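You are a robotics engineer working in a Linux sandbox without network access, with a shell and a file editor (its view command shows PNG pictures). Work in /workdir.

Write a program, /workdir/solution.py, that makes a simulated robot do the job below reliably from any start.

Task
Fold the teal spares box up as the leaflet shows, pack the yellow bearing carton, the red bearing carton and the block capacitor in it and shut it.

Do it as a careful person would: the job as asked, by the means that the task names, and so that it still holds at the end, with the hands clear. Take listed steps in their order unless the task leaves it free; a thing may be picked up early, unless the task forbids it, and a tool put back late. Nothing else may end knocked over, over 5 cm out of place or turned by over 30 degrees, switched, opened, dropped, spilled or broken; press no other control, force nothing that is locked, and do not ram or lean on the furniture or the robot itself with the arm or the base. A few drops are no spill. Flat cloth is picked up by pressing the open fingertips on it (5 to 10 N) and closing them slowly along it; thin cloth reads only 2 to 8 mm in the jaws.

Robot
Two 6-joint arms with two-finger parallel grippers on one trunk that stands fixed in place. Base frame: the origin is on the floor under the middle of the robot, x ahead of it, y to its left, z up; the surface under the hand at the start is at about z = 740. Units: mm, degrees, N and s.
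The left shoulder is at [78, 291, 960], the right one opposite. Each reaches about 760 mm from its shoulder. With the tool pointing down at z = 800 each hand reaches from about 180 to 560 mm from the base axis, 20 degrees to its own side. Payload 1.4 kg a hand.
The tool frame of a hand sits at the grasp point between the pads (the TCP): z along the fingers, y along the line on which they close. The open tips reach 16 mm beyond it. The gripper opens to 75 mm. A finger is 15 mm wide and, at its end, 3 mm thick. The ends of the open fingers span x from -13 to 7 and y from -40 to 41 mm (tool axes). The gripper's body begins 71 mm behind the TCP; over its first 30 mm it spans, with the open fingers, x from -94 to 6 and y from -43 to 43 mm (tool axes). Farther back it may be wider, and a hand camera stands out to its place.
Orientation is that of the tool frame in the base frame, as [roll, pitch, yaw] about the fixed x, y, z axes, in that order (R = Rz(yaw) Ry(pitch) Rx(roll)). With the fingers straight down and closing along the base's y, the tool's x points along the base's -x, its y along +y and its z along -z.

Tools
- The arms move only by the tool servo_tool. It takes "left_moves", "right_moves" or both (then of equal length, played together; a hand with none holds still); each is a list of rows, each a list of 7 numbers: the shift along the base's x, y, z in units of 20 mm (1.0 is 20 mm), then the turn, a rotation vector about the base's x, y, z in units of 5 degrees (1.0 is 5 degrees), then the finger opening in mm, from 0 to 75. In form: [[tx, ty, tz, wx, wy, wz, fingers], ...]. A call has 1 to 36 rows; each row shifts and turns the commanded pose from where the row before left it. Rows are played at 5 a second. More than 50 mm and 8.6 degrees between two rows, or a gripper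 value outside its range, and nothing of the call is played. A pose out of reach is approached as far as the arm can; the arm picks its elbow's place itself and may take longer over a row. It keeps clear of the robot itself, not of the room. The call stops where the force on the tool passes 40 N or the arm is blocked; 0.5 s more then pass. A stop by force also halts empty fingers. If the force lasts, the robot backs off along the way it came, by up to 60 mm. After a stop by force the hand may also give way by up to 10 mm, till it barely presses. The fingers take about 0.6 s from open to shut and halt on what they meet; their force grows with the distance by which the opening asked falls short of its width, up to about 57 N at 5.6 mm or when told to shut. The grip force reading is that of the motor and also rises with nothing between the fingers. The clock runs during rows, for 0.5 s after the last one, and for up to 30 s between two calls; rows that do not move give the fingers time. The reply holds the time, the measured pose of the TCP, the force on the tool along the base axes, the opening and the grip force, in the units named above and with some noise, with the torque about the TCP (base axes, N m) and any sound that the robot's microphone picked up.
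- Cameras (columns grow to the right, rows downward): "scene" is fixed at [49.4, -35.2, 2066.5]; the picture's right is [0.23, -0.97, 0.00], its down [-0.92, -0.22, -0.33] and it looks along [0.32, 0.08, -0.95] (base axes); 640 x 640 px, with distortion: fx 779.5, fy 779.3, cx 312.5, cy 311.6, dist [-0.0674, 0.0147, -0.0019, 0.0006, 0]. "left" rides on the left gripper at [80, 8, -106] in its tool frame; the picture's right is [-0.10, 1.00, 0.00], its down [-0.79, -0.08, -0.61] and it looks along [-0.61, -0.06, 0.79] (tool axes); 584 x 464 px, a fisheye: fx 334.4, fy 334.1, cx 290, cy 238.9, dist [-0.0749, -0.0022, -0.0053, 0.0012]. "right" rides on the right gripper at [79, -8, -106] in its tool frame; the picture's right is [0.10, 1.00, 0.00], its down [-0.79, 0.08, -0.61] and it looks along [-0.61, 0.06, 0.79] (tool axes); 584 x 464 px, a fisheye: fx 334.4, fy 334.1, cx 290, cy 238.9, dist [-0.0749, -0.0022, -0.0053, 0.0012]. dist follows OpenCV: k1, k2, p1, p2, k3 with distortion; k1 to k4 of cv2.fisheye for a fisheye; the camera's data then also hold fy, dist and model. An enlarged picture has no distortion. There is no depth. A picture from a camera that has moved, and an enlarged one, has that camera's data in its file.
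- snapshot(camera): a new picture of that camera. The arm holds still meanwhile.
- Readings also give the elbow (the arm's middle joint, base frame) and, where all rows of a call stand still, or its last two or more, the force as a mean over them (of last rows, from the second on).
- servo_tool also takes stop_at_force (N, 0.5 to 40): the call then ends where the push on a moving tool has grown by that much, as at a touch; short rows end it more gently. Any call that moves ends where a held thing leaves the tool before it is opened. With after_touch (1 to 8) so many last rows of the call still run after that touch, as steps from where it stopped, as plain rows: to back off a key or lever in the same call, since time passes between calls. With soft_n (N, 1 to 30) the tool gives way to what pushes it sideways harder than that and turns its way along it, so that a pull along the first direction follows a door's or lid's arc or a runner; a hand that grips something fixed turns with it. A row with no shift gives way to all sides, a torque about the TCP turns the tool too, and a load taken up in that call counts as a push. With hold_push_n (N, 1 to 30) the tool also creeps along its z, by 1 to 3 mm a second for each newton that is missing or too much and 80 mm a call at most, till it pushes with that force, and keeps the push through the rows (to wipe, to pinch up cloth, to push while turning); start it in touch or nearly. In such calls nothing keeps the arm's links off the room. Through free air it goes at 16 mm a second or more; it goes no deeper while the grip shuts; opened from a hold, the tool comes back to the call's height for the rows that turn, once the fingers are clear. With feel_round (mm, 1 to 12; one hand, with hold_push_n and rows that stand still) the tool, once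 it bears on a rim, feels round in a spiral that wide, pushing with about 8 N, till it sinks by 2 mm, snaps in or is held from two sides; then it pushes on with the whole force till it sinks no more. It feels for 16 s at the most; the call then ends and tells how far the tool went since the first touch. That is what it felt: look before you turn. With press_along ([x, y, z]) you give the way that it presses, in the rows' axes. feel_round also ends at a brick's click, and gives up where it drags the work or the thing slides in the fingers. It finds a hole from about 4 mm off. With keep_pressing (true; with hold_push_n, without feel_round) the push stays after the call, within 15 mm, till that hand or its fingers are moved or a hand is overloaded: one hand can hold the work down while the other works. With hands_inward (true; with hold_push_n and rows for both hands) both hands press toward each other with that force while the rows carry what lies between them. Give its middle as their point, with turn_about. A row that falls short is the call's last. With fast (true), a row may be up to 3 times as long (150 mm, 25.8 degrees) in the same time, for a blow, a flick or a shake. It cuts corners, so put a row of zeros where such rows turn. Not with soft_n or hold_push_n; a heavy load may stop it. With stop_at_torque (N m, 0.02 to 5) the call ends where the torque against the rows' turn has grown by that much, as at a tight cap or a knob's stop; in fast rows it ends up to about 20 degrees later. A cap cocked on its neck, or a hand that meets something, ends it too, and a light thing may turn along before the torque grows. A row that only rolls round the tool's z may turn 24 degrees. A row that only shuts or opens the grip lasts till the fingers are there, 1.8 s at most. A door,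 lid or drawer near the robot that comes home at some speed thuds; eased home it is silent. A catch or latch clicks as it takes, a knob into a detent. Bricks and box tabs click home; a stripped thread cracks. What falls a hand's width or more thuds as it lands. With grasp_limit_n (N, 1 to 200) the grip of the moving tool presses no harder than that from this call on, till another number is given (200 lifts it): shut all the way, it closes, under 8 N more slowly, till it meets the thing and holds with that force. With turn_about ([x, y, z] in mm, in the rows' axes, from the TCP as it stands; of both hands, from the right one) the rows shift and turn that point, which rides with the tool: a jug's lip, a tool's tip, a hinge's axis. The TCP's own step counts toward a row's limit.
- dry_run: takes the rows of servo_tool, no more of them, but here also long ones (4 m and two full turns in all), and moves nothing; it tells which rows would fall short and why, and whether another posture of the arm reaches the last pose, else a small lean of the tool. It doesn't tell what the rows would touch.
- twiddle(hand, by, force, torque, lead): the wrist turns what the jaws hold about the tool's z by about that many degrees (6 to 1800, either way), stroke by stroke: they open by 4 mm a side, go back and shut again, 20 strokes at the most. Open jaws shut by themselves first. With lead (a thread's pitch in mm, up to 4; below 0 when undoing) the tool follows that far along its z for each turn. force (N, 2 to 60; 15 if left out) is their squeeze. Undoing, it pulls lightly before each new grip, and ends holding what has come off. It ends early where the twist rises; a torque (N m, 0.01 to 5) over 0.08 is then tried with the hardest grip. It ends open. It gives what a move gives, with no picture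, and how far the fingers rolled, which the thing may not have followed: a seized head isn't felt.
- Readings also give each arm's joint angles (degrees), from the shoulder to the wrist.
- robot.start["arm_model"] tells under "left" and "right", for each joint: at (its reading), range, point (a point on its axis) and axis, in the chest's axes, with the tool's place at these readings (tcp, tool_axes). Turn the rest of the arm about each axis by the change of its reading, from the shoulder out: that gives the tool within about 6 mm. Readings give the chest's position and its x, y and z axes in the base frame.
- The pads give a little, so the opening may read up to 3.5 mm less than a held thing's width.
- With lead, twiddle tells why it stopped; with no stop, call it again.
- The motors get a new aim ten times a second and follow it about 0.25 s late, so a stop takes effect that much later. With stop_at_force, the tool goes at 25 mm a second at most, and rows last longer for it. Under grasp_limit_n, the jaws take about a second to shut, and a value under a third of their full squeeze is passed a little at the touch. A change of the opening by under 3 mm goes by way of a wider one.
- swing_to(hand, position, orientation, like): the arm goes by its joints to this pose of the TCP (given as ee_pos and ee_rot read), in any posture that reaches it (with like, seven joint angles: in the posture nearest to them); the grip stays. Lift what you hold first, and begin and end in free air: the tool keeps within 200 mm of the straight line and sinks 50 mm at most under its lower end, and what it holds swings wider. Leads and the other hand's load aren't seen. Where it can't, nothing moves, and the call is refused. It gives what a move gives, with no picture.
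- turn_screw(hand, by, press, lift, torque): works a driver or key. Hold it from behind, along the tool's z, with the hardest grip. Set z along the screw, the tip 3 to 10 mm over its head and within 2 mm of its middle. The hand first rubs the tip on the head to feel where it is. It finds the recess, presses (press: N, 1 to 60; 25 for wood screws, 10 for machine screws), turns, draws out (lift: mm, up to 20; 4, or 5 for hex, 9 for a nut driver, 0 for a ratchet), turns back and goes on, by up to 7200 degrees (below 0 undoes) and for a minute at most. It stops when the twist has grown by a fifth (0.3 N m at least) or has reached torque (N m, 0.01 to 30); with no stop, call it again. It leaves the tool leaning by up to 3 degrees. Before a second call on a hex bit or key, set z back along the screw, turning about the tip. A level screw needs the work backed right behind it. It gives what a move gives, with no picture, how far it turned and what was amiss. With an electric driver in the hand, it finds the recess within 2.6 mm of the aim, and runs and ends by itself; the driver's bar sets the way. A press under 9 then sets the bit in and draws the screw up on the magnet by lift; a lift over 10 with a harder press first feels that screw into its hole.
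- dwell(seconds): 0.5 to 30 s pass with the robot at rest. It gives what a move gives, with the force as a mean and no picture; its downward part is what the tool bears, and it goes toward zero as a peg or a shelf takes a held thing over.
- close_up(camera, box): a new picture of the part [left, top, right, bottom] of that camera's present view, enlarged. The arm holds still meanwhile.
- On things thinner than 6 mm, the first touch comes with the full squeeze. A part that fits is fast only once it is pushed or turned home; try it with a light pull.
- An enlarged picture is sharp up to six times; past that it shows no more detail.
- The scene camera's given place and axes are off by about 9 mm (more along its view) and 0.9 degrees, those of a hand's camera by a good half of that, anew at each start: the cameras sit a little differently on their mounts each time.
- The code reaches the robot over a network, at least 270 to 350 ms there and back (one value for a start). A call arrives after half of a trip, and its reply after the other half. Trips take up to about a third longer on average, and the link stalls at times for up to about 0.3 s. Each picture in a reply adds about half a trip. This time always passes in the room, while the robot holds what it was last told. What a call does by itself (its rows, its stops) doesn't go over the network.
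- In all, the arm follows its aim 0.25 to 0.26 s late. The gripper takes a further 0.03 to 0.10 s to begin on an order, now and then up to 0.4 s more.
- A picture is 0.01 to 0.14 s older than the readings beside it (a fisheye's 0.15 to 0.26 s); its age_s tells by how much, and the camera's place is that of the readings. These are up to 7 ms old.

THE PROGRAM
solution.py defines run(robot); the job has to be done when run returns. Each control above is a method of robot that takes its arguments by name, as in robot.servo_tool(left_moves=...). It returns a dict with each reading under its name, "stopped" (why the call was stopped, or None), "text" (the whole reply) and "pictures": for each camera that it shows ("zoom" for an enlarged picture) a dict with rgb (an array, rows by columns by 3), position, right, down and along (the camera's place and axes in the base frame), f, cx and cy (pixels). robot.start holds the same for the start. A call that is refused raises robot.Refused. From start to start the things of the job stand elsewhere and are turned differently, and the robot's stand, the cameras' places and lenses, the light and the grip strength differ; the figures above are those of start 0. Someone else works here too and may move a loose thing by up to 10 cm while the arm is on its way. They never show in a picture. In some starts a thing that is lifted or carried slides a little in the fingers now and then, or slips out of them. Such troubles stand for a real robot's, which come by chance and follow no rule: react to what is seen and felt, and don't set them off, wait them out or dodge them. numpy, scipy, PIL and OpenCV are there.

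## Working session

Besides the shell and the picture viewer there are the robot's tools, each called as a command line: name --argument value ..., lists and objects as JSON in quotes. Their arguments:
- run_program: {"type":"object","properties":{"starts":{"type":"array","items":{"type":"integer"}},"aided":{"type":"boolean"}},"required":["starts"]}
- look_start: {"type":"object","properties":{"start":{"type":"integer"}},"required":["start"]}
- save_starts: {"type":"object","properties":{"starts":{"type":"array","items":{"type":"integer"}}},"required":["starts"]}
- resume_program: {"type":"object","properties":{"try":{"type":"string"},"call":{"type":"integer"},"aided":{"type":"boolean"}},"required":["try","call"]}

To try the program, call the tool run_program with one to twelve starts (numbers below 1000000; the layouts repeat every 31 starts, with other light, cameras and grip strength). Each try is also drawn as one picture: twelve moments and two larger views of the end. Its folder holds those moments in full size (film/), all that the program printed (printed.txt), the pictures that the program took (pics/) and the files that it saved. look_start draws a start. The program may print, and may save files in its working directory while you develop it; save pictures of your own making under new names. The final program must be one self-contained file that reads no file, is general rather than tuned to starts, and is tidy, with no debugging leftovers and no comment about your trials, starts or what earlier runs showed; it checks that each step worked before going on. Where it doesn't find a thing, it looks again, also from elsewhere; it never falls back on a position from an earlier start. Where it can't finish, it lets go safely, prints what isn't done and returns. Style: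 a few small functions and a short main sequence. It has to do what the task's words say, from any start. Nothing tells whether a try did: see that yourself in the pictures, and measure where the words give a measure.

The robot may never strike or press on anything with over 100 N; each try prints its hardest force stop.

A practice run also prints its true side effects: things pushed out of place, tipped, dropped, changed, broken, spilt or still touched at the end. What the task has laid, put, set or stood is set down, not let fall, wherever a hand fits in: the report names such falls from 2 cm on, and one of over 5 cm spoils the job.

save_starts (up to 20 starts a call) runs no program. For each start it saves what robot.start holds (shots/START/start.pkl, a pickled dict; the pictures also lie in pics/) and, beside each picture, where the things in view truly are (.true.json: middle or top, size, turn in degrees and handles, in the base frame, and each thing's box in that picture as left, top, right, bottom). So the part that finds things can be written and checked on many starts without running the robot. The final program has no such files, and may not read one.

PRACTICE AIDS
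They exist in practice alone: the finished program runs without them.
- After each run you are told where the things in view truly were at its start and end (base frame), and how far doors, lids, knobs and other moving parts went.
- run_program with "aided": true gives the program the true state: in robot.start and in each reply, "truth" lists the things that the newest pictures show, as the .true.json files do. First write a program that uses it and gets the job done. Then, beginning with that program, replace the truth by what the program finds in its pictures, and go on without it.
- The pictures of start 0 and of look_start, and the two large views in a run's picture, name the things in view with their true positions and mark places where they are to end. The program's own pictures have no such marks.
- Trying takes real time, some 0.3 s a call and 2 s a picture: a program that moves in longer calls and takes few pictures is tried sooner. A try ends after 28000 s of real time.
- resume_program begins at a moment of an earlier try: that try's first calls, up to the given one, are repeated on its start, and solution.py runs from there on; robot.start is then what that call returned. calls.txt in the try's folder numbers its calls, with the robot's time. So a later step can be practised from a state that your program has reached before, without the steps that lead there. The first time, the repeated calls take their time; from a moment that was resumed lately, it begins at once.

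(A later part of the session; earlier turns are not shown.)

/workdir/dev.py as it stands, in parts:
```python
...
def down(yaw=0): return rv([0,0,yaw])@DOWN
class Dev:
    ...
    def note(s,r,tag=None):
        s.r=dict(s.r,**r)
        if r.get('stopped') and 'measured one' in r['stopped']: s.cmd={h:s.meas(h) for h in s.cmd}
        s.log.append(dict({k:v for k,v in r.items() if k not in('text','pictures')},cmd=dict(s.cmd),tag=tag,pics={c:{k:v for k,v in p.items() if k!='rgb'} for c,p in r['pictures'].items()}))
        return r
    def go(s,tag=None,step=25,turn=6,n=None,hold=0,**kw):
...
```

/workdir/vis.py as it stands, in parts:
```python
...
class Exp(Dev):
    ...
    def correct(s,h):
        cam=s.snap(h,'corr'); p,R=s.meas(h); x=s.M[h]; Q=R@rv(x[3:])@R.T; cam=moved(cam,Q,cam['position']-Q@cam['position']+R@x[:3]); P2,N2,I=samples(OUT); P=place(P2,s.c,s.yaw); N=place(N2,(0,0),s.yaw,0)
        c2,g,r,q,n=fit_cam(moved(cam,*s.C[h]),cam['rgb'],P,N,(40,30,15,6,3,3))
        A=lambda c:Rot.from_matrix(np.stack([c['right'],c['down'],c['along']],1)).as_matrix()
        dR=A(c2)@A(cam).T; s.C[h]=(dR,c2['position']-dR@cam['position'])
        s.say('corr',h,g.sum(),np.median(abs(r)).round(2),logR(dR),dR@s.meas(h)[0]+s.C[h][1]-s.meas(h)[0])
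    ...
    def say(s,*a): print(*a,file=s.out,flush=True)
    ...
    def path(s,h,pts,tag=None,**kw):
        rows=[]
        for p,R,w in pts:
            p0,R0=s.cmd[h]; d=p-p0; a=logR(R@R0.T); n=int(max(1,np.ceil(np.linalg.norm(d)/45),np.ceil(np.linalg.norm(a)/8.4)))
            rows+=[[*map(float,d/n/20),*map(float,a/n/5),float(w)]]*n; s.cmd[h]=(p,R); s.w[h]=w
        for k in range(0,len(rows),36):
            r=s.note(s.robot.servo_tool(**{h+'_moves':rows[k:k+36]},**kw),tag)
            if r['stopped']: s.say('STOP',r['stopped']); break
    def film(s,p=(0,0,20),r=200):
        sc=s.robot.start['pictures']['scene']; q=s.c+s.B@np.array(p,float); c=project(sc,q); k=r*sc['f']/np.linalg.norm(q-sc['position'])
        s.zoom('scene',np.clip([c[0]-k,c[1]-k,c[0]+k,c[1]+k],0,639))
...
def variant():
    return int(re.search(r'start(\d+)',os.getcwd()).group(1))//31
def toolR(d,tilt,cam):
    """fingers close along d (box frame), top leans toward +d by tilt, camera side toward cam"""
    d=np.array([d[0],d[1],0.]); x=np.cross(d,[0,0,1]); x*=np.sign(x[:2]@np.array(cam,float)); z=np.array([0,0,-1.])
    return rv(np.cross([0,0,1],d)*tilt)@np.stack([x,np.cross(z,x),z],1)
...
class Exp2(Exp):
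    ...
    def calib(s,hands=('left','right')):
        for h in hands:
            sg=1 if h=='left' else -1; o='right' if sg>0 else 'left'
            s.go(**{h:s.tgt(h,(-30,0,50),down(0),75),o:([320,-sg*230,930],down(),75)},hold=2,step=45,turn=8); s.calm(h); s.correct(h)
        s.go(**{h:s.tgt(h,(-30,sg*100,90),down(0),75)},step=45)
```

```bash
cd /workdir; for s in 13 44 75 106; do echo == $s; tail -n +4 runs/014_start$s/out.txt; done
```

```text
== 13
9 14s shut A [-5.6  3.2] B [61.7  0.8] lean 2 F [ -2. -10.] w 67.4 g 6.8 box [-1.7  0.2  2. ] y-0 t0  
10 17s r1 A [-3.8 -0.1] B [57.3 19.9] lean -18 F [  0. -23.] w 64.3 g 8.5 box [-1.7  0.2  2. ] y-0 t0 rfe=23  
11 18s r1b A [ 2.3 -1.4] B [41.2 37.7] lean -45 F [ -1. -14.] w 55.2 g 10.8 box [ 0.5 -0.4  2. ] y-0 t0 rfe=48  
12 20s open A [-3. -1.] B [49.7 51.5] lean -45 F [ -1. -11.] w 74.4 g 0.0 box [2.3 0.9 2. ] y-0 t0 rfe=20  
13 22s back A [-0.7  3. ] B [74.2  3.7] lean -1 F [ -1. -12.] w 75.0 g 0.1 box [2.3 0.9 2. ] y-0 t0 rfe=20  
14 23s close60 A [1.6 2.5] B [61.5  2.8] lean 0 F [ -1. -15.] w 59.9 g 0.0 box [-0.7  0.4  2. ] y-1 t0 rfe=20  
15 25s close50 A [5.5 3.4] B [57.8  4.7] lean -1 F [ -2. -15.] w 52.3 g 11.6 box [-0.7  0.4  2. ] y-1 t0 rfe=22  
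16 26s close40 A [11.5  7.2] B [54.6  9. ] lean -2 F [ -4. -20.] w 43.1 g 15.9 box [0.3 0.6 2. ] y-0 t0 rfe=28  
17 28s close25 A [17.5 15. ] B [47.9 17.1] lean -4 F [ -6. -25.] w 30.5 g 33.7 box [0.1 1.6 2. ] y-0 t0 rfe=38  
18 29s close10 A [17.2 27.5] B [34.6 28.8] lean -4 F [ -6. -32.] w 17.4 g 34.6 box [0.3 0.6 2. ] y-0 t0 rfe=55  
STOP stopped in row 3 (right hand): the force on the tool passed its limit at 40 N (the readings are from after the stop); the commanded pose is now the measured one
19 30s close0 A [-3.9  4.9] B [1.6 4.9] lean 0 F [0. 0.] w 5.5 g 0.3 box [ 3. -3.  2.] y-0 t0 rfe=85  stopped in row 3 (right hand): the force on the tool passed its limit 
21 32s rel A [-6.4  3.1] B [38.4  3. ] lean 0 F [ 1. -3.] w 44.8 g 1.4 box [ 5.9 -2.5  2. ] y-0 t0 rfe=45  
22 34s close0 A [2.6 2. ] B [4.7 2. ] lean -1 F [ -1. -13.] w 2.1 g 55.7 box [-2.5 -0.9  2. ] y-1 t0 rfe=91  
23 36s turn-20 A [-1.4  1. ] B [0.5 1.7] lean -19 F [ 0. -6.] w 2.1 g 56.0 box [2.1 1.9 2. ] y-1 t0 rfe=107  
24 38s rel A [0.3 2.1] B [42.7 18.5] lean -21 F [-1. -6.] w 45.4 g 0.1 box [1.1 1.7 2. ] y-1 t0 rfe=63  
25 40s back A [0.2 3.4] B [45.6  4. ] lean -1 F [-1. -6.] w 45.4 g 0.1 box [1.1 1.7 2. ] y-1 t0 rfe=55  
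26 42s close0 A [5.6 2.1] B [7.4 2.2] lean -1 F [ -1. -13.] w 1.8 g 56.2 box [-5.3  3.7  2. ] y-1 t0 rfe=91  
27 44s turn-40 A [-15.4  16. ] B [-13.5  17.3] lean -36 F [  3. -12.] w 2.3 g 55.9 box [13.7 11.1 11. ] y-0 t8 rfe=115 rbe=7 bw=8 lbe=7  
28 46s rel A [-14.2   0.7] B [21.3 28.4] lean -38 F [ 2. -7.] w 45.0 g 0.0 box [13.4 13.   2. ] y-0 t0 rfe=80 rbe=1 lbe=1  
29 48s back A [-13.7   3.3] B [31.6  1.7] lean 2 F [ 2. -3.] w 45.3 g 0.4 box [13.4 13.   2. ] y-0 t0 rfe=61 rbe=1 lbe=1  
30 59s dwell A [-13.1   3.3] B [32.2  1.9] lean 2 F [ 2. -4.] w 45.3 g 1.0 box [13.4 13.   2. ] y-0 t0 rfe=61 rbe=1 lbe=1  
31 61s off A [-1.2 67.4] B [44.  67.6] lean 0 F [1. 3.] w 45.2 g 0.2 box [9.  9.2 2. ] y-0 t0 rfe=59 rbe=1 lbe=1  
== 44
9 14s shut A [-4.6  2.8] B [62.9  1. ] lean 2 F [-2. -9.] w 67.6 g 6.2 box [-1.7  0.2  2. ] y-0 t0  
10 16s r1 A [-2.  -0.7] B [57.4 19.5] lean -19 F [  0. -22.] w 62.7 g 8.6 box [-1.7  0.2  2. ] y-0 t0 rfe=23  
11 18s r1b A [ 4.1 -1. ] B [42.1 37.9] lean -46 F [ -1. -14.] w 54.4 g 10.9 box [-1.7  0.2  2. ] y-0 t0 rfe=48  
12 20s open A [-2.3 -1.3] B [50.2 51.1] lean -45 F [ -1. -11.] w 74.2 g 0.0 box [-0.7  0.4  2. ] y-0 t0 rfe=20  
13 22s back A [0.3 2.5] B [75.1  3.3] lean -1 F [ -1. -12.] w 74.9 g 0.2 box [-0.7  0.4  2. ] y-0 t0 rfe=20  
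14 23s close60 A [1.8 2.4] B [61.3  2.8] lean 0 F [ -1. -14.] w 59.5 g 0.1 box [-3.6 -0.1  2. ] y-0 t0 rfe=20  
15 25s close50 A [7.9 4. ] B [58.1  5.3] lean -2 F [ -2. -16.] w 50.2 g 11.3 box [-1.7  0.2  2. ] y-0 t0 rfe=24  
16 26s close40 A [13.  7.] B [56.3  9.2] lean -3 F [ -4. -19.] w 43.4 g 20.0 box [-1.7  0.2  2. ] y-0 t0 rfe=25  
STOP stopped in row 2 (right hand): the force on the tool passed its limit at 40 N (the readings are from after the stop); the commanded pose is now the measured one
17 28s close25 A [17.1 16.2] B [54.6 17.9] lean -3 F [0. 0.] w 37.5 g 0.0 box [ 2.5 -0.1  2. ] y1 t0 rfe=21  stopped in row 2 (right hand): the force on the tool passed its limit 
18 30s turn-35 A [ 9.4 14.1] B [37.4 35.9] lean -38 F [ -1. -14.] w 35.5 g 15.8 box [ 4.6 -0.7  2. ] y-0 t0 rfe=51  
19 31s open A [-1.6 -0.7] B [58.7 43.4] lean -36 F [ -1. -10.] w 74.7 g 0.1 box [10.5  0.3  2. ] y-0 t0  
20 33s back A [-0.2  2.1] B [74.6  3.5] lean -1 F [ -1. -12.] w 74.8 g 0.0 box [10.5  0.3  2. ] y-0 t0  
21 34s close60 A [1.1 2. ] B [61.7  2.5] lean -1 F [ -1. -14.] w 60.6 g 0.0 box [9.4 1.2 2. ] y-0 t0  
22 36s close50 A [2.1 1.6] B [52.1  2.5] lean -1 F [ -1. -13.] w 50.0 g 0.1 box [8.4 1.  2. ] y-0 t0  
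23 37s close40 A [3.8 1.8] B [43.5  2.6] lean -1 F [ -1. -13.] w 39.7 g 0.2 box [7.4 0.8 2. ] y-0 t0  
24 39s close25 A [4.8 1.9] B [29.5  2.5] lean -2 F [ -1. -13.] w 24.7 g 0.0 box [6.4 0.6 2. ] y-0 t0  
25 40s close10 A [6.2 1.6] B [15.9  1.9] lean -2 F [ -1. -12.] w 9.7 g 0.0 box [5.4 0.5 2. ] y-0 t0  
26 42s close0 A [6.5 1.5] B [6.5 1.5] lean -2 F [ -1. -12.] w 0.0 g 42.9 box [3.4 0.1 2. ] y-0 t0  
28 63s dwell A [6.2 1.6] B [6.2 1.6] lean -2 F [ -1. -12.] w 0.0 g 43.5 box [4.4 0.3 2. ] y-0 t0  
29 65s rel A [-1.1  2.5] B [44.   3.3] lean -1 F [-1. -5.] w 45.1 g 0.0 box [11.7 -0.5  2. ] y-0 t0  
30 66s close0 A [10.8  1.6] B [10.8  1.6] lean -3 F [ -2. -12.] w 0.0 g 43.3 box [ 7.7 -1.2  2. ] y-1 t0  
31 68s turn-20 A [10.   0.4] B [10.   0.4] lean -23 F [-2. -4.] w 0.0 g 42.3 box [ 7.7 -1.2  2. ] y-1 t0  
32 70s rel A [9.3 1.5] B [49.6 19.2] lean -24 F [-3. -5.] w 44.1 g 0.0 box [11.  -2.6  2. ] y-1 t0  
33 72s back A [9.  2.8] B [53.1  5. ] lean -3 F [-3. -7.] w 44.1 g 0.1 box [11.  -2.6  2. ] y-1 t0  
34 74s close0 A [11.3  1.6] B [11.3  1.6] lean -3 F [ -2. -13.] w 0.0 g 41.7 box [ 8.9 -2.   2. ] y-1 t0  
35 76s turn-40 A [ 7.1 -0.8] B [ 7.1 -0.8] lean -42 F [-3. -4.] w 0.0 g 41.2 box [12.8 -1.3  2. ] y-1 t0  
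36 78s rel A [7.7 0.5] B [39.8 30.9] lean -43 F [-3. -5.] w 44.2 g 0.2 box [13.8 -1.1  2. ] y-1 t0  
37 80s back A [7.  2.6] B [51.3  4.6] lean -3 F [-2. -7.] w 44.3 g 0.0 box [13.8 -1.1  2. ] y-1 t0  
38 91s dwell A [7.  2.7] B [51.3  4.7] lean -3 F [-2. -7.] w 44.3 g 0.1 box [13.8 -1.1  2. ] y-1 t0  
39 92s off A [-0.5 64.2] B [44.1 64.9] lean -1 F [1. 6.] w 44.6 g 0.1 box [13.8 -1.1  2. ] y-0 t0 rfe=8  
== 75
9 12s shut A [-10.9   3. ] B [49.3  0.4] lean 2 F [-1. -9.] w 60.2 g 6.3 box [-0.3 -1.6  1. ] y-0 t0  
10 15s r1 A [-9.3  0.7] B [42.9 16.8] lean -17 F [  1. -28.] w 54.6 g 8.9 box [-0.5 -0.6  1. ] y-0 t0 rs=24  
STOP stopped in row 5 (right hand): the force on the tool passed its limit at 40 N (the readings are from after the stop); the commanded pose is now the measured one
11 17s r1b A [-2.   5.6] B [20.2 22.5] lean -37 F [0. 0.] w 28.0 g 0.0 box [1.3 0.8 1. ] y-0 t0 rs=6  stopped in row 5 (right hand): the force on the tool passed its limit 
STOP stopped in row 2 (right hand): the force on the tool passed its limit at 40 N (the readings are from after the stop); the commanded pose is now the measured one
12 18s open A [-15.2   7.1] B [39.6 49.5] lean -38 F [0. 0.] w 69.4 g 0.0 box [14.6 17.3  1. ] y1 t0 rs=6  stopped in row 2 (right hand): the force on the tool passed its limit 
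13 20s back A [-12.1   2.4] B [62.4 -0.1] lean 2 F [  2. -10.] w 74.6 g 0.0 box [13.7 17.1  1. ] y1 t0 rs=6  
14 22s close60 A [-8.3  2.1] B [52.  -0.1] lean 2 F [  1. -13.] w 60.4 g 0.0 box [12.6 11.9  2. ] y1 t0 rs=6  
15 23s close50 A [-6.7  1.9] B [43.6  0.3] lean 2 F [  1. -13.] w 50.3 g 0.0 box [12.9  9.9  2. ] y1 t0 rs=6  
16 25s close40 A [-3.8  2.4] B [38.   1.5] lean 1 F [  0. -14.] w 41.8 g 10.1 box [13.1  8.9  1. ] y1 t0 rs=7  
17 26s close25 A [4.5 5.2] B [33.2  5.4] lean 0 F [ -2. -16.] w 28.7 g 21.9 box [13.5 12.   1. ] y1 t0 rs=12  
18 28s close10 A [7.2 9.8] B [24.8 10. ] lean -1 F [ -3. -19.] w 17.6 g 40.8 box [16.4 18.6  1. ] y-1 t0 rs=18  
19 29s close0 A [ 6.5 10.3] B [23.6 10.8] lean -1 F [ -3. -19.] w 17.1 g 55.4 box [16.4 18.6  1. ] y-1 t0 rs=19  
20 32s turn-35 A [7.1 0.8] B [7.3 0.9] lean -35 F [-1. -9.] w 0.2 g 42.9 box [14.6 23.4  4. ] y-2 t2 rs=2 rfe=2  
21 33s open A [7.6 2.5] B [66.5 47.1] lean -37 F [ -1. -11.] w 73.9 g 0.1 box [14.6 23.4  4. ] y-2 t2 rs=2 rfe=1  
22 35s back A [11.1  2.2] B [85.3  5.4] lean -2 F [ -2. -14.] w 74.3 g 0.1 box [14.6 23.4  4. ] y-2 t2 rs=2 rfe=1  
23 36s close60 A [11.5  1.9] B [70.8  3.9] lean -2 F [ -2. -15.] w 59.4 g 0.0 box [14.8 22.4  4. ] y-2 t2 rs=2 rfe=1  
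24 38s close50 A [11.9  2.1] B [61.8  3.8] lean -2 F [ -2. -15.] w 49.9 g 0.1 box [14.9 21.4  5. ] y-2 t2 rs=2 rfe=1  
25 40s close40 A [12.2  1.8] B [51.3  3. ] lean -2 F [ -2. -15.] w 39.1 g 0.0 box [14.9 21.4  5. ] y-2 t2 rs=2 rfe=1  
26 41s close25 A [12.4  2. ] B [36.7  2.8] lean -2 F [ -2. -14.] w 24.3 g 0.0 box [15.1 20.4  5. ] y-2 t2 rs=2 rfe=1  
27 43s close10 A [12.8  2.2] B [21.6  2.5] lean -2 F [ -2. -13.] w 8.9 g 0.1 box [15.3 19.5  5. ] y-3 t2 rs=2 rfe=1  
28 44s close0 A [11.9  1.9] B [12.   1.9] lean -2 F [ -2. -13.] w 0.1 g 43.2 box [15.1 20.4  5. ] y-3 t2 rs=2 rfe=1  
30 47s rel A [1.4 3.1] B [45.9  3.4] lean 0 F [-0. -7.] w 44.5 g 0.1 box [15.  32.6  5. ] y-3 t3 rs=2 rfe=1  
31 48s close0 A [10.   1.9] B [10.   1.9] lean -1 F [ -1. -14.] w 0.0 g 43.0 box [15.2 31.6  5. ] y-3 t3 rs=2 rfe=1  
32 50s turn-20 A [5.7 2.5] B [5.7 2.5] lean -21 F [-1. -5.] w 0.0 g 43.1 box [16.8 33.9  5. ] y-4 t2 rs=2 rfe=1  
33 52s rel A [7.1 3.5] B [48.1 20.3] lean -22 F [-1. -6.] w 44.3 g 0.0 box [15.6 34.7  5. ] y-4 t2 rs=2 rfe=1  
34 54s back A [7.  3.2] B [51.6  4.3] lean -1 F [-1. -8.] w 44.6 g 0.1 box [15.6 34.7  5. ] y-4 t2 rs=2 rfe=1  
35 56s close0 A [9.1 1.7] B [9.1 1.7] lean -1 F [ -1. -14.] w 0.0 g 42.9 box [15.8 33.8  5. ] y-4 t2 rs=2 rfe=1 rlw=1  
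STOP stopped in row 6 (right hand): the force on the tool passed its limit at 40 N (the readings are from after the stop); the commanded pose is now the measured one
36 58s turn-40 A [5.1 4.9] B [5.1 4.9] lean -36 F [0. 0.] w 0.0 g 42.9 box [20.1 38.6  5. ] y-3 t2 rs=3 rfe=1 rlw=1  stopped in row 6 (right hand): the force on the tool passed its limit 
37 59s rel A [-10.4   3.4] B [-2.8  8.7] lean -35 F [ 2. -6.] w 9.3 g 0.1 box [34.7 53.3  5. ] y-3 t3 rs=3 rfe=1 rlw=1  
38 62s back A [-10.1   3.3] B [35.   2.7] lean 1 F [ 1. -3.] w 45.1 g 0.2 box [33.6 54.1  5. ] y-3 t3 rs=3 rfe=1 rlw=1  
39 72s dwell A [-9.9  3.1] B [35.2  2.5] lean 1 F [ 1. -3.] w 45.1 g 0.1 box [33.6 54.1  5. ] y-3 t3 rs=3 rfe=1 rlw=1  
40 74s off A [-11.8  62.4] B [33.7 61.8] lean 1 F [3. 7.] w 45.5 g 0.0 box [21.9 51.1  1. ] y-6 t0 rs=5 rfe=1 rlw=1  
== 106
9 14s shut A [-10.    4.3] B [54.9  2.2] lean 2 F [-2. -9.] w 64.9 g 2.8 box [-1.7  0.2  1. ] y-0 t0  
10 17s r1 A [-1.4  0.2] B [50.8 17.8] lean -19 F [ -0. -26.] w 55.1 g 8.7 box [-1.7  0.2  1. ] y-0 t0 iw=12 wt=12  
11 19s r1b A [6.4 0.2] B [39.  27.8] lean -40 F [ -1. -16.] w 42.7 g 3.5 box [-0.7  0.4  2. ] y-0 t0 iw=38 wt=5  
12 20s open A [6.8 1. ] B [61.8 51. ] lean -42 F [ -2. -11.] w 74.4 g 0.0 box [ 0.5 -0.4  2. ] y-0 t0 iw=14  
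13 22s back A [9.3 4.1] B [83.9  7.5] lean -3 F [ -2. -13.] w 74.7 g 0.1 box [ 0.5 -0.4  2. ] y-0 t0 iw=12  
14 23s close60 A [11.4  3.6] B [71.2  5.9] lean -2 F [ -3. -15.] w 59.9 g 0.1 box [-1.7  0.2  2. ] y-0 t0 iw=12 wt=-1  
15 25s close50 A [11.7  3.7] B [60.9  5.7] lean -2 F [ -3. -15.] w 49.3 g 0.1 box [-2.6  0.1  2. ] y-0 t0 iw=12 wt=-2  
16 26s close40 A [13.3  4. ] B [54.9  5.9] lean -3 F [ -3. -15.] w 41.6 g 13.0 box [-2.8  1.1  2. ] y-0 t0 iw=13 wt=-1  
17 28s close25 A [17.6  8.2] B [46.2  9.9] lean -3 F [ -4. -18.] w 28.7 g 22.2 box [3.4 0.1 2. ] y-0 t0 iw=20 fw=-1  
18 29s close10 A [23.7 14.9] B [41.3 16.4] lean -5 F [ -6. -22.] w 17.7 g 40.0 box [4.4 0.3 2. ] y-0 t0 iw=29  
19 31s close0 A [24.1 17.4] B [39.  18.9] lean -6 F [ -6. -23.] w 14.9 g 55.8 box [4.4 0.3 2. ] y-0 t0 iw=33  
STOP stopped in row 3 (right hand): the force on the tool passed its limit at 40 N (the readings are from after the stop); the commanded pose is now the measured one
20 32s turn-35 A [24.4  6.4] B [35.7  8.8] lean -12 F [0. 0.] w 11.5 g 0.0 box [16.5 -4.7  3. ] y-0 t1 iw=7 wt=-3 fw=-2  stopped in row 3 (right hand): the force on the tool passed its limit 
21 34s open A [12.2  1.7] B [71.3 47.3] lean -38 F [ -2. -11.] w 74.6 g 0.1 box [23.5 -4.5  3. ] y-0 t1 iw=6 wt=-4 fw=-2  
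22 36s back A [14.7  4.1] B [89.3  8.2] lean -3 F [ -4. -16.] w 74.7 g 0.0 box [23.5 -4.5  3. ] y-0 t1 iw=6 wt=-4 fw=-2  
23 37s close60 A [15.6  3.6] B [75.   6.3] lean -3 F [ -3. -17.] w 59.5 g 0.1 box [22.6 -4.7  3. ] y-0 t1 iw=6 wt=-4 fw=-2  
24 39s close50 A [15.8  3.6] B [65.   6.1] lean -3 F [ -3. -16.] w 49.3 g 0.0 box [21.6 -4.8  3. ] y-0 t1 iw=6 wt=-4 fw=-2  
25 41s close40 A [15.4  3.7] B [55.   5.7] lean -3 F [ -3. -16.] w 39.7 g 0.0 box [21.6 -4.8  3. ] y-0 t1 iw=6 wt=-4 fw=-2  
26 42s close25 A [16.5  3.7] B [40.9  5. ] lean -3 F [ -3. -15.] w 24.5 g 0.0 box [20.4 -4.   3. ] y-0 t1 iw=6 wt=-4 fw=-2  
27 44s close10 A [16.3  3.4] B [25.1  4. ] lean -3 F [ -3. -14.] w 8.8 g 0.2 box [19.4 -4.2  3. ] y-0 t1 iw=6 wt=-4 fw=-2  
28 45s close0 A [16.3  3.3] B [16.3  3.3] lean -3 F [ -3. -14.] w 0.0 g 43.2 box [19.4 -4.2  3. ] y-0 t1 iw=6 wt=-4 fw=-2  
30 47s rel A [3.3 4.6] B [47.8  5.5] lean -1 F [-1. -7.] w 44.5 g 0.1 box [32.9 -5.9  3. ] y-0 t1 iw=6 wt=-4 fw=-2  
31 49s close0 A [13.9  3.6] B [13.9  3.6] lean -2 F [ -2. -14.] w 0.0 g 37.9 box [31.8 -5.1  3. ] y-0 t1 iw=6 wt=-4 fw=-3  
32 51s turn-20 A [8.4 2.2] B [8.4 2.2] lean -22 F [-1. -5.] w 0.0 g 37.8 box [34.7 -4.6  3. ] y-1 t1 iw=6 wt=-4 fw=-2  
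33 52s rel A [6.6 3.6] B [48.1 20.3] lean -22 F [-1. -6.] w 44.7 g 0.1 box [39.  -5.8  3. ] y-1 t1 iw=6 wt=-4 fw=-2  
34 54s back A [6.2 4.6] B [50.9  5.9] lean -2 F [-2. -8.] w 44.7 g 0.0 box [39.  -5.8  3. ] y-1 t1 iw=6 wt=-4 fw=-2  
35 56s close0 A [11.   3.3] B [11.   3.3] lean -2 F [ -2. -14.] w 0.0 g 43.0 box [36.9 -5.2  3. ] y-1 t1 iw=6 wt=-4 fw=-2  
36 58s turn-40 A [6.2 1. ] B [6.2 1. ] lean -41 F [-2. -5.] w 0.0 g 43.3 box [40.8 -4.5  3. ] y-1 t1 iw=6 wt=-4 fw=-2  
37 60s rel A [6.8 2.1] B [39.9 32.1] lean -42 F [-1. -6.] w 44.7 g 0.1 box [42.  -5.3  3. ] y-1 t1 iw=6 wt=-4 fw=-2  
38 62s back A [6.2 4.7] B [51.1  6. ] lean -2 F [-2. -8.] w 44.9 g 0.0 box [42.  -5.3  3. ] y-1 t1 iw=6 wt=-4 fw=-2  
39 72s dwell A [6.3 4.4] B [51.4  5.7] lean -2 F [-2. -8.] w 45.1 g 0.1 box [42.  -5.3  3. ] y-1 t1 iw=6 wt=-4 fw=-2  
40 74s off A [-3.  68.1] B [42.  67.7] lean 1 F [1. 1.] w 45.0 g 0.0 box [42.9 -5.1  2. ] y-1 t0 iw=11 wt=-1  
```

```bash
cd /workdir
sed -n 20,24p runs/014_start13/calls.txt
cp solution.py tmp/exp_ratchet.py
cat > solution.py <<'E'
import sys,time; sys.path.insert(0,'/workdir')
from vis import *
def run(robot):
    D=Exp2(robot,(425,-50),-10)
    def ear(t): D.say(t,D.r['time'],[x['now'] for x in D.r['truth'] if x['name'].endswith('right front ear')],D.r['right_width'])
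    for T in (0,5,25):
        if T: D.note(robot.dwell(seconds=T))
        ear('held')
        p=D.cmd['right'][0]
        D.go(right=(p+D.B@[-33,0,3],None,75),n=3,hold=2); ear('open')
        D.note(robot.dwell(seconds=2)); ear('2s')
        if T==25: break
        D.path('right',[(p+D.B@[-33*k,0,0],D.cmd['right'][1],75*k) for k in(.75,.5,.25,0,0)])
    D.note(robot.dwell(seconds=20)); ear('20s')
E
```

```text
20 30.7 s snapshot
21 32.5 s servo_tool
22 34.4 s servo_tool
23 36.5 s servo_tool
24 38.1 s servo_tool
```

resume_program --try "014_start13" --call 22 --aided true

```text
start 13: the program ran to its end; ended at 106 s after 11 calls; force stops 0; side effects: spares box right front ear is still touched; picture: runs/015_start13/film.png
truly, at the start (base frame, mm): teal spares box middle [425.0, -50.0, 741.0], turned -100.0 degrees; bearing carton middle [650.0, 260.0, 748.0], turned -152.0 degrees; teal spares box inside top [426.0, -50.0, 743.0], turned -100.0 degrees; bearing carton middle [395.0, 227.0, 748.0], turned -174.0 degrees; block capacitor middle [459.0, -247.0, 750.0], turned -63.0 degrees; teal spares box right front ear middle [311.0, -132.0, 741.0], turned to -0.0 degrees (shut 90.0, open 0.0); teal spares box right side middle [407.0, -149.0, 741.0], turned to -0.0 degrees (shut 90.0, open 0.0); teal spares box front wall middle [330.0, -33.0, 741.0], turned to -0.0 degrees (shut 90.0, open 0.0); teal spares box wall top middle [303.0, -28.0, 741.0], turned to -0.0 degrees (shut 90.0, open 0.0); teal spares box inner wall middle [277.0, -24.0, 741.0], turned to 0.0 degrees (shut 90.0, open 0.0); teal spares box left front ear middle [346.0, 66.0, 741.0], turned to -0.0 degrees (shut 90.0, open 0.0); teal spares box right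 back ear middle [501.0, -165.0, 741.0], turned to 0.0 degrees (shut 90.0, open 0.0); teal spares box left side middle [442.0, 50.0, 741.0], turned to -0.0 degrees (shut 90.0, open 0.0); teal spares box back wall middle [519.0, -66.0, 741.0], turned to -0.0 degrees (shut 90.0, open 0.0); teal spares box left back ear middle [536.0, 33.0, 741.0], turned to 0.0 degrees (shut 90.0, open 0.0); teal spares box right lid wing middle [595.0, -171.0, 741.0], turned to 0.0 degrees (shut 90.0, open 0.0)
truly, at the end (base frame, mm): teal spares box middle [447.0, -51.0, 742.0], turned -100.0 degrees; bearing carton middle [650.0, 260.0, 748.0], turned -152.0 degrees; teal spares box inside top [448.0, -51.0, 743.0], turned -100.0 degrees; bearing carton middle [395.0, 227.0, 748.0], turned -174.0 degrees; block capacitor middle [459.0, -247.0, 750.0], turned -63.0 degrees; teal spares box right front ear middle [334.0, -134.0, 741.0], turned to -0.0 degrees (shut 90.0, open 0.0); teal spares box wall top middle [325.0, -30.0, 742.0], turned to -0.0 degrees (shut 90.0, open 0.0); teal spares box inner wall middle [299.0, -26.0, 742.0], turned to -0.0 degrees (shut 90.0, open 0.0); teal spares box front wall middle [352.0, -35.0, 742.0], turned to 0.3 degrees (shut 90.0, open 0.0); teal spares box right side middle [430.0, -150.0, 741.0], turned to -0.1 degrees (shut 90.0, open 0.0); teal spares box left front ear middle [367.0, 65.0, 742.0], turned to 0.2 degrees (shut 90.0, open 0.0); teal spares box right back ear middle [524.0, -166.0, 742.0], turned to 0.1 degrees (shut 90.0, open 0.0); teal spares box left side middle [463.0, 49.0, 742.0], turned to 0.1 degrees (shut 90.0, open 0.0); teal spares box back wall middle [541.0, -67.0, 742.0], turned to -0.1 degrees (shut 90.0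, open 0.0); teal spares box left back ear middle [557.0, 33.0, 742.0], turned to -0.0 degrees (shut 90.0, open 0.0); teal spares box right lid wing middle [618.0, -171.0, 742.0], turned to 0.1 degrees (shut 90.0, open 0.0)
truly, parts that move: teal spares box right front ear turns from 90 (shut) to 0 (open) degrees: -0 at the start, -0 to 54.3 on the way, -0 at the end; teal spares box right side turns from 90 (shut) to 0 (open) degrees: -0 at the start, -0.2 to -0 on the way, -0.1 at the end; teal spares box front wall turns from 90 (shut) to 0 (open) degrees: -0 at the start, -0 to 0.4 on the way, 0.3 at the end; teal spares box wall top turns from 90 (shut) to 0 (open) degrees: -0 at the start, -0 to -0 on the way, -0 at the end; teal spares box inner wall turns from 90 (shut) to 0 (open) degrees: 0 at the start, 0 to 0 on the way, -0 at the end; teal spares box left front ear turns from 90 (shut) to 0 (open) degrees: -0 at the start, -0 to 0.2 on the way, 0.2 at the end; teal spares box right back ear turns from 90 (shut) to 0 (open) degrees: 0 at the start, 0 to 0.1 on the way, 0.1 at the end; teal spares box left side turns from 90 (shut) to 0 (open) degrees: -0 at the start, -0 to 0.1 on the way, 0.1 at the end
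```

```bash
cd /workdir; cat runs/015*/out.txt
```

```text
held 35.7 [-0.0] 0.1
open 37.5 [-0.0] 73.9
2s 40.4 [-0.0] 73.9
held 48.0 [-0.0] 0.0
open 49.8 [-0.0] 74.4
2s 52.6 [-0.0] 74.4
held 80.3 [-0.0] 0.0
open 82.1 [-0.0] 73.9
2s 84.9 [-0.0] 73.9
20s 105.8 [-0.0] 74.2
```

```bash
cd /workdir
python3 - <<'E'
s=open('tmp/exp_ratchet.py').read()
s=s[:s.index('def run(')].replace("import sys,time; sys.path.insert(0,'/workdir')\n","")
open('pin.py','w').write(s+'''
    def nip(s,Lp,a,Fz=25,grip=15,ang=18):
        D=s.D;h=s.h;w=min(75,Lp+a+5)
        D.go(**{h:s.T(a,30,2.4,w)},step=45,turn=8,hold=1); D.correct(h)
        s.path('down',[s.T(a,4,2.4,w)]+[s.T(a,0,2.4,w,f,fp=(0,0,16)) for f in(3,7,10)])
        s.go('shut',s.T(a,0,2.4,Lp+a,10,0,(0,0,16)),n=2,hold=3,grasp_limit_n=5); w=s.w()
        s.path('r1',[s.T(a,0,2.4,w,f,0) for f in np.linspace(12,Fz,3)]+[s.T(a,0,-t,w,Fz,0) for t in np.linspace(0,ang,6)],grasp_limit_n=grip)
        s.path('rel',[s.T(a,0,-ang,w,f,75) for f in(Fz*.6,5,1)]+[s.T(a,35,-ang,w,0,75)],grasp_limit_n=200)
    def tip(s,x,z,lean,F=(0,0)):
        return s.D.tgt(s.h,s.H*[1,1,0]+x*s.d3+[0,0,z],toolR(s.d,lean,s.cam),0,(0,0,16),F[0]*s.d3+[0,0,F[1]])
    def arc(s,r,th,lean,F=0,off=4):
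        c,n=np.cos(np.radians(th)),np.sin(np.radians(th))
        return s.tip(r*c+off*n,1.35+r*n-off*c,lean,(-F*n,F*c))
''')
E
cat > solution.py <<'E'
import sys,time; sys.path.insert(0,'/workdir')
from pin import *
def run(robot):
    c,yaw=pickle.load(open('/workdir/tmp/boxposes.pkl','rb'))[13]
    D=Exp2(robot,c,yaw); V=variant(); D.calib(['left','right'])
    D.go(right=D.tgt('right',(0,-130,60),down(0),75),step=45)
    Rh=toolR((0,1),25,(-1,0)); hp=np.array([0,15,2.7])
    D.go(left=D.tgt('left',hp+[0,0,30],Rh,0),step=45,turn=8)
    D.path('left',[D.tgt('left',hp+[0,0,4],Rh,0)]+[D.tgt('left',hp,Rh,0,F=(0,0,-f)) for f in(5,12,22)]); D.st('left','hold')
    P=Pin(D,'right',(0,-76.5),(0,-1),(-1,0)); P.nip(48,22)
    P.path('pre',[P.tip(65,25,35),P.tip(65,4,35),P.tip(62,1.5,35,(0,-3))])
    for x in(50,42,34): P.path(f'in{x}',[P.tip(x,1.5,35,(-3,-2))]*2)
    L=lambda t:np.interp(t,[0,90,150],[35,30,10])
    def sweep(a,b,F=4): P.path(f'to{b}',[P.arc(36,t,L(t),F) for t in np.linspace(a,b,2+int(abs(b-a)/15))[1:]])
    def rest(a): sweep(a,a*.5-10,0); D.say('REST',D.ang())
    for a in(15,30,45,60,75): sweep(a,a+15)
    if V==0:
        rest(90); sweep(35,90); D.note(robot.dwell(seconds=25)); P.st('dwell'); rest(90); D.note(robot.dwell(seconds=10)); P.st('dwell')
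    else:
        for a in(90,110,130,150): sweep(a,a+20)
        D.film(); P.path('press',[P.arc(36,178,10,20)]*3); rest(180); D.note(robot.dwell(seconds=10)); P.st('dwell')
    D.st('left','hold'); D.film()
E
```

```text
(no output)
```

run_program --starts '[13,44]' --aided true

```text
start 13: the program ran to its end; ended at 81 s after 31 calls; force stops 0; side effects: spares box is still touched; spares box right side is still touched; picture: runs/016_start13/film.png
truly, at the start (base frame, mm): teal spares box middle [425.0, -50.0, 741.0], turned -100.0 degrees; bearing carton middle [650.0, 260.0, 748.0], turned -152.0 degrees; teal spares box inside top [426.0, -50.0, 743.0], turned -100.0 degrees; bearing carton middle [395.0, 227.0, 748.0], turned -174.0 degrees; block capacitor middle [459.0, -247.0, 750.0], turned -63.0 degrees; teal spares box right front ear middle [311.0, -132.0, 741.0], turned to -0.0 degrees (shut 90.0, open 0.0); teal spares box right side middle [407.0, -149.0, 741.0], turned to -0.0 degrees (shut 90.0, open 0.0); teal spares box front wall middle [330.0, -33.0, 741.0], turned to -0.0 degrees (shut 90.0, open 0.0); teal spares box wall top middle [303.0, -28.0, 741.0], turned to -0.0 degrees (shut 90.0, open 0.0); teal spares box inner wall middle [277.0, -24.0, 741.0], turned to 0.0 degrees (shut 90.0, open 0.0); teal spares box left front ear middle [346.0, 66.0, 741.0], turned to -0.0 degrees (shut 90.0, open 0.0); teal spares box right back ear middle [501.0, -165.0, 741.0], turned to 0.0 degrees (shut 90.0, open 0.0); teal spares box left side middle [442.0, 50.0, 741.0], turned to -0.0 degrees (shut 90.0, open 0.0); teal spares box back wall middle [519.0, -66.0, 741.0], turned to -0.0 degrees (shut 90.0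, open 0.0); teal spares box left back ear middle [536.0, 33.0, 741.0], turned to 0.0 degrees (shut 90.0, open 0.0); teal spares box right lid wing middle [595.0, -171.0, 741.0], turned to 0.0 degrees (shut 90.0, open 0.0)
truly, at the end (base frame, mm): teal spares box middle [425.0, -46.0, 741.0], turned -100.0 degrees; bearing carton middle [650.0, 260.0, 748.0], turned -152.0 degrees; teal spares box inside top [427.0, -47.0, 743.0], turned -100.0 degrees; bearing carton middle [395.0, 227.0, 748.0], turned -174.0 degrees; block capacitor middle [459.0, -247.0, 750.0], turned -63.0 degrees; teal spares box right side middle [408.0, -144.0, 749.0], turned to 19.3 degrees (shut 90.0, open 0.0); teal spares box left side middle [442.0, 53.0, 742.0], turned to 0.1 degrees (shut 90.0, open 0.0); teal spares box right back ear middle [502.0, -160.0, 749.0], turned to 0.1 degrees (shut 90.0, open 0.0); teal spares box back wall middle [519.0, -63.0, 741.0], turned to 0.1 degrees (shut 90.0, open 0.0); teal spares box front wall middle [331.0, -30.0, 742.0], turned to 0.0 degrees (shut 90.0, open 0.0); teal spares box right front ear middle [312.0, -127.0, 749.0], turned to -0.0 degrees (shut 90.0, open 0.0); teal spares box left back ear middle [536.0, 36.0, 742.0], turned to 0.1 degrees (shut 90.0, open 0.0); teal spares box left front ear middle [346.0, 69.0, 742.0], turned to -0.0 degrees (shut 90.0, open 0.0); teal spares box wall top middle [304.0, -25.0, 742.0], turned to -0.0 degrees (shut 90.0, open 0.0); teal spares box inner wall middle [277.0, -21.0, 742.0], turned to -0.0 degrees (shut 90.0, open 0.0); teal spares box right lid wing middle [596.0, -167.0, 742.0], turned to -0.0 degrees (shut 90.0, open 0.0)
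truly, parts that move: teal spares box right front ear turns from 90 (shut) to 0 (open) degrees: -0 at the start, -0 to -0 on the way, -0 at the end; teal spares box right side turns from 90 (shut) to 0 (open) degrees: -0 at the start, -0 to 31 on the way, 19.3 at the end; teal spares box front wall turns from 90 (shut) to 0 (open) degrees: -0 at the start, -0 to -0 on the way, 0 at the end; teal spares box wall top turns from 90 (shut) to 0 (open) degrees: -0 at the start, -0 to -0 on the way, -0 at the end; teal spares box inner wall turns from 90 (shut) to 0 (open) degrees: 0 at the start, 0 to 0 on the way, -0 at the end; teal spares box left front ear turns from 90 (shut) to 0 (open) degrees: -0 at the start, -0 to -0 on the way, -0 at the end; teal spares box right back ear turns from 90 (shut) to 0 (open) degrees: 0 at the start, 0 to 0.1 on the way, 0.1 at the end; teal spares box left side turns from 90 (shut) to 0 (open) degrees: -0 at the start, -0 to 0.1 on the way, 0.1 at the end

start 44: the program ran to its end; ended at 61 s after 34 calls; force stops 0; side effects: spares box is still touched; spares box right side is still touched; picture: runs/016_start44/film.png
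truly, at the start (base frame, mm): teal spares box middle [425.0, -49.0, 741.0], turned -100.0 degrees; bearing carton middle [650.0, 261.0, 748.0], turned -152.0 degrees; teal spares box inside top [426.0, -50.0, 743.0], turned -100.0 degrees; bearing carton middle [395.0, 227.0, 748.0], turned -174.0 degrees; block capacitor middle [459.0, -247.0, 750.0], turned -63.0 degrees; teal spares box right front ear middle [311.0, -132.0, 741.0], turned to -0.0 degrees (shut 90.0, open 0.0); teal spares box front wall middle [330.0, -33.0, 741.0], turned to -0.0 degrees (shut 90.0, open 0.0); teal spares box wall top middle [303.0, -28.0, 741.0], turned to -0.0 degrees (shut 90.0, open 0.0); teal spares box inner wall middle [277.0, -24.0, 741.0], turned to 0.0 degrees (shut 90.0, open 0.0); teal spares box right side middle [407.0, -149.0, 741.0], turned to -0.0 degrees (shut 90.0, open 0.0); teal spares box left front ear middle [346.0, 66.0, 741.0], turned to -0.0 degrees (shut 90.0, open 0.0); teal spares box left side middle [442.0, 50.0, 741.0], turned to -0.0 degrees (shut 90.0, open 0.0); teal spares box right back ear middle [501.0, -165.0, 741.0], turned to 0.0 degrees (shut 90.0, open 0.0); teal spares box back wall middle [519.0, -66.0, 741.0], turned to -0.0 degrees (shut 90.0, open 0.0); teal spares box left back ear middle [536.0, 33.0, 741.0], turned to 0.0 degrees (shut 90.0, open 0.0); teal spares box right lid wing middle [596.0, -171.0, 741.0], turned to 0.0 degrees (shut 90.0, open 0.0)
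truly, at the end (base frame, mm): teal spares box middle [425.0, -47.0, 741.0], turned -100.0 degrees; bearing carton middle [650.0, 261.0, 748.0], turned -152.0 degrees; teal spares box inside top [426.0, -48.0, 743.0], turned -100.0 degrees; bearing carton middle [395.0, 227.0, 748.0], turned -174.0 degrees; block capacitor middle [459.0, -247.0, 750.0], turned -63.0 degrees; teal spares box right side middle [407.0, -144.0, 751.0], turned to 23.3 degrees (shut 90.0, open 0.0); teal spares box left side middle [442.0, 52.0, 742.0], turned to 0.1 degrees (shut 90.0, open 0.0); teal spares box front wall middle [330.0, -30.0, 742.0], turned to 0.0 degrees (shut 90.0, open 0.0); teal spares box back wall middle [519.0, -64.0, 741.0], turned to 0.1 degrees (shut 90.0, open 0.0); teal spares box right front ear middle [311.0, -127.0, 751.0], turned to -0.0 degrees (shut 90.0, open 0.0); teal spares box left front ear middle [346.0, 69.0, 742.0], turned to 0.0 degrees (shut 90.0, open 0.0); teal spares box left back ear middle [536.0, 35.0, 742.0], turned to 0.1 degrees (shut 90.0, open 0.0); teal spares box wall top middle [303.0, -26.0, 742.0], turned to -0.0 degrees (shut 90.0, open 0.0); teal spares box inner wall middle [277.0, -21.0, 742.0], turned to -0.0 degrees (shut 90.0, open 0.0); teal spares box lid middle [608.0, -80.0, 742.0], turned to -0.1 degrees (shut 90.0, open 0.0); teal spares box right lid wing middle [595.0, -169.0, 742.0], turned to -0.0 degrees (shut 90.0, open 0.0)
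truly, parts that move: teal spares box right front ear turns from 90 (shut) to 0 (open) degrees: -0 at the start, -0 to -0 on the way, -0 at the end; teal spares box front wall turns from 90 (shut) to 0 (open) degrees: -0 at the start, -0 to 0.1 on the way, 0 at the end; teal spares box wall top turns from 90 (shut) to 0 (open) degrees: -0 at the start, -0 to -0 on the way, -0 at the end; teal spares box inner wall turns from 90 (shut) to 0 (open) degrees: 0 at the start, 0 to 0 on the way, -0 at the end; teal spares box right side turns from 90 (shut) to 0 (open) degrees: -0 at the start, -0 to 28.7 on the way, 23.3 at the end; teal spares box left front ear turns from 90 (shut) to 0 (open) degrees: -0 at the start, -0 to -0 on the way, 0 at the end; teal spares box left side turns from 90 (shut) to 0 (open) degrees: -0 at the start, -0 to 0.1 on the way, 0.1 at the end; teal spares box right back ear turns from 90 (shut) to 0 (open) degrees: 0 at the start, 0 to 0.1 on the way, 0.1 at the end
```

```bash
cd /workdir; for s in 13 44; do echo == $s; tail -n +6 runs/016_start$s/out.txt; done
```

```text
== 13
corr right 118 0.08 [-1.5  1.6 -1.8] [-3.4 -3.   3.2]
13 19s down A [-22.5   4.4] B [52.2  2.2] lean 2 F [-1. -7.] w 74.7 g 0.1 box [ 0.5 -0.4  1. ] y-0 t0  
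14 21s shut A [-17.5   3.8] B [49.1  2.1] lean 1 F [-2. -8.] w 66.6 g 6.2 box [ 0.5 -0.4  1. ] y-0 t0  
15 24s r1 A [-17.2   1.5] B [42.3 20.2] lean -17 F [ -0. -26.] w 62.4 g 10.4 box [ 0.5 -0.4  1. ] y-0 t0 rs=26  
16 26s rel A [-21.4  33.3] B [49.5 57.3] lean -19 F [-1.  1.] w 74.9 g 0.0 box [ 0.5 -0.4  1. ] y-0 t0 rs=7  
17 28s pre A [64.9  3.9] B [64.9  3.9] lean 34 F [-2. -4.] w 0.0 g 42.8 box [ 0.5 -0.4  1. ] y-0 t0 rs=7  
18 30s in50 A [50.4  4.6] B [50.4  4.6] lean 35 F [-4. -3.] w 0.0 g 42.9 box [0.3 0.6 1. ] y-0 t0 rs=6  
19 31s in42 A [49.4  4.6] B [49.4  4.6] lean 35 F [-7. -6.] w 0.0 g 42.3 box [0.3 0.6 1. ] y-0 t0 rs=6  
20 32s in34 A [48.5  4.2] B [48.5  4.2] lean 34 F [-11.  -9.] w 0.0 g 43.4 box [0.3 0.6 1. ] y-0 t0 rs=7  
21 33s to30 A [46.9 13.8] B [46.9 13.8] lean 31 F [-7.  1.] w 0.0 g 42.8 box [0.3 0.6 1. ] y-0 t0 rs=16  
22 35s to45 A [45.4 17.6] B [45.4 17.6] lean 30 F [-8.  1.] w 0.0 g 42.6 box [0.3 0.6 1. ] y-0 t0 rs=21  
23 36s to60 A [43.1 22.1] B [43.1 22.1] lean 27 F [-10.   2.] w 0.0 g 42.9 box [0.3 0.6 1. ] y-0 t0 rs=26  
24 37s to75 A [41.8 23.1] B [41.8 23.1] lean 25 F [-11.   1.] w 0.0 g 43.1 box [0.3 0.6 1. ] y-0 t0 rs=28  
25 38s to90 A [40.7 22.8] B [40.7 22.8] lean 22 F [-13.  -0.] w 0.0 g 43.0 box [0.1 1.6 1. ] y-0 t0 rs=27  
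26 40s to35.0 A [47.2 12.9] B [47.2 12.9] lean 29 F [-4.  2.] w 0.0 g 42.2 box [0.1 1.6 1. ] y-0 t0 rs=16  
REST box [0.1 1.6 1. ] y-0 t0 rs=16 
27 42s to90 A [39.5 23.9] B [39.5 23.9] lean 23 F [-13.  -1.] w 0.0 g 42.5 box [0.1 1.6 1. ] y-0 t0 rs=29  
28 68s dwell A [37.4 25.1] B [37.4 25.1] lean 23 F [-13.   0.] w 0.0 g 42.7 box [-0.2  3.5  1. ] y-0 t0 rs=31  
29 69s to35.0 A [44.3 15.1] B [44.3 15.1] lean 29 F [-4.  2.] w 0.0 g 43.2 box [-0.2  3.5  1. ] y-0 t0 rs=20  
REST box [-0.2  3.5  1. ] y-0 t0 rs=20 
30 80s dwell A [44.2 15.1] B [44.2 15.1] lean 29 F [-4.  2.] w 0.0 g 43.3 box [-0.2  3.5  1. ] y-0 t0 rs=19  
30 hold l [ 0.5 22.   1.7] lean [ 0. 24.] F [  0.  -2. -23.] w 0.2 box [-0.2  3.5  1. ] y-0 t0 rs=19  
== 44
corr right 129 0.1 [-0.6  1.4 -1.6] [-0.5 -4.2  1.7]
13 20s down A [-21.8   3. ] B [53.1  0.2] lean 2 F [-1. -8.] w 74.9 g 0.0 box [0.3 0.6 1. ] y-0 t0  
14 21s shut A [-19.1   3.1] B [48.4  0.5] lean 2 F [-1. -9.] w 67.6 g 5.6 box [0.3 0.6 1. ] y-0 t0  
15 25s r1 A [-18.1   1.1] B [27.7 13.8] lean -15 F [  2. -24.] w 47.5 g 0.1 box [0.3 0.6 1. ] y-0 t0 rs=6  
16 27s rel A [-22.5  31.6] B [48.7 55.5] lean -19 F [-0.  2.] w 75.2 g 0.1 box [0.3 0.6 1. ] y-0 t0 rs=6  
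17 29s pre A [65.4  1.8] B [65.5  1.7] lean 34 F [-2. -4.] w 0.1 g 42.8 box [0.3 0.6 1. ] y-0 t0 rs=6  
18 31s in50 A [51.1  3.2] B [51.1  3.1] lean 35 F [-4. -2.] w 0.1 g 43.0 box [0.3 0.6 1. ] y-0 t0 rs=5  
19 32s in42 A [50.1  2.7] B [50.2  2.7] lean 35 F [-7. -6.] w 0.1 g 43.0 box [0.3 0.6 1. ] y-0 t0 rs=4  
20 33s in34 A [49.   2.6] B [49.1  2.5] lean 34 F [-11.  -9.] w 0.1 g 42.6 box [0.3 0.6 1. ] y-0 t0 rs=4  
21 34s to30 A [48.1 11.6] B [48.2 11.5] lean 31 F [-7.  2.] w 0.1 g 43.1 box [0.3 0.6 1. ] y-0 t0 rs=13  
22 36s to45 A [46.4 16.4] B [46.5 16.4] lean 29 F [-8.  2.] w 0.1 g 42.7 box [0.3 0.6 1. ] y-0 t0 rs=18  
23 37s to60 A [44.7 19.8] B [44.7 19.8] lean 27 F [-10.   2.] w 0.1 g 43.6 box [0.3 0.6 1. ] y-0 t0 rs=23  
24 38s to75 A [42.6 22.7] B [42.7 22.6] lean 24 F [-12.   2.] w 0.1 g 42.7 box [0.3 0.6 1. ] y-0 t0 rs=26  
25 40s to90 A [42.1 22.3] B [42.2 22.3] lean 22 F [-14.  -0.] w 0.1 g 43.0 box [0.3 0.6 1. ] y-0 t0 rs=26  
26 41s to110 A [40. 24.] B [40.1 23.9] lean 13 F [-15.  -2.] w 0.1 g 43.1 box [0.1 1.6 1. ] y-0 t0 rs=29  
27 42s to130 A [40.3 20.5] B [40.4 20.5] lean 4 F [-16.  -4.] w 0.1 g 42.3 box [0.1 1.6 1. ] y-0 t0 rs=24  
28 44s to150 A [42.4 12.7] B [42.5 12.7] lean -4 F [-15.  -4.] w 0.1 g 42.2 box [0.1 1.6 1. ] y-0 t0 rs=14  
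29 45s to170 A [44.   1.4] B [44.1  1.4] lean -6 F [-15.  -5.] w 0.1 g 43.1 box [0.1 1.6 1. ] y-0 t0 rs=1  
31 47s press A [45. -1.] B [45.1 -1. ] lean -8 F [-12. -23.] w 0.1 g 43.0 box [0.1 1.6 1. ] y-0 t0 rs=1  
32 50s to80.0 A [43.4 20.1] B [43.5 20. ] lean 23 F [-8.  3.] w 0.1 g 42.7 box [-0.   2.6  1. ] y-0 t0 rs=23  
REST box [-0.   2.6  1. ] y-0 t0 rs=23 
33 60s dwell A [43.2 20.3] B [43.3 20.2] lean 23 F [-8.  3.] w 0.1 g 42.7 box [-0.   2.6  1. ] y-0 t0 rs=23  
33 hold l [-2.4 22.   0.7] lean [ 1. 25.] F [ -0.  -1. -24.] w 0.1 box [-0.   2.6  1. ] y-0 t0 rs=23  
```

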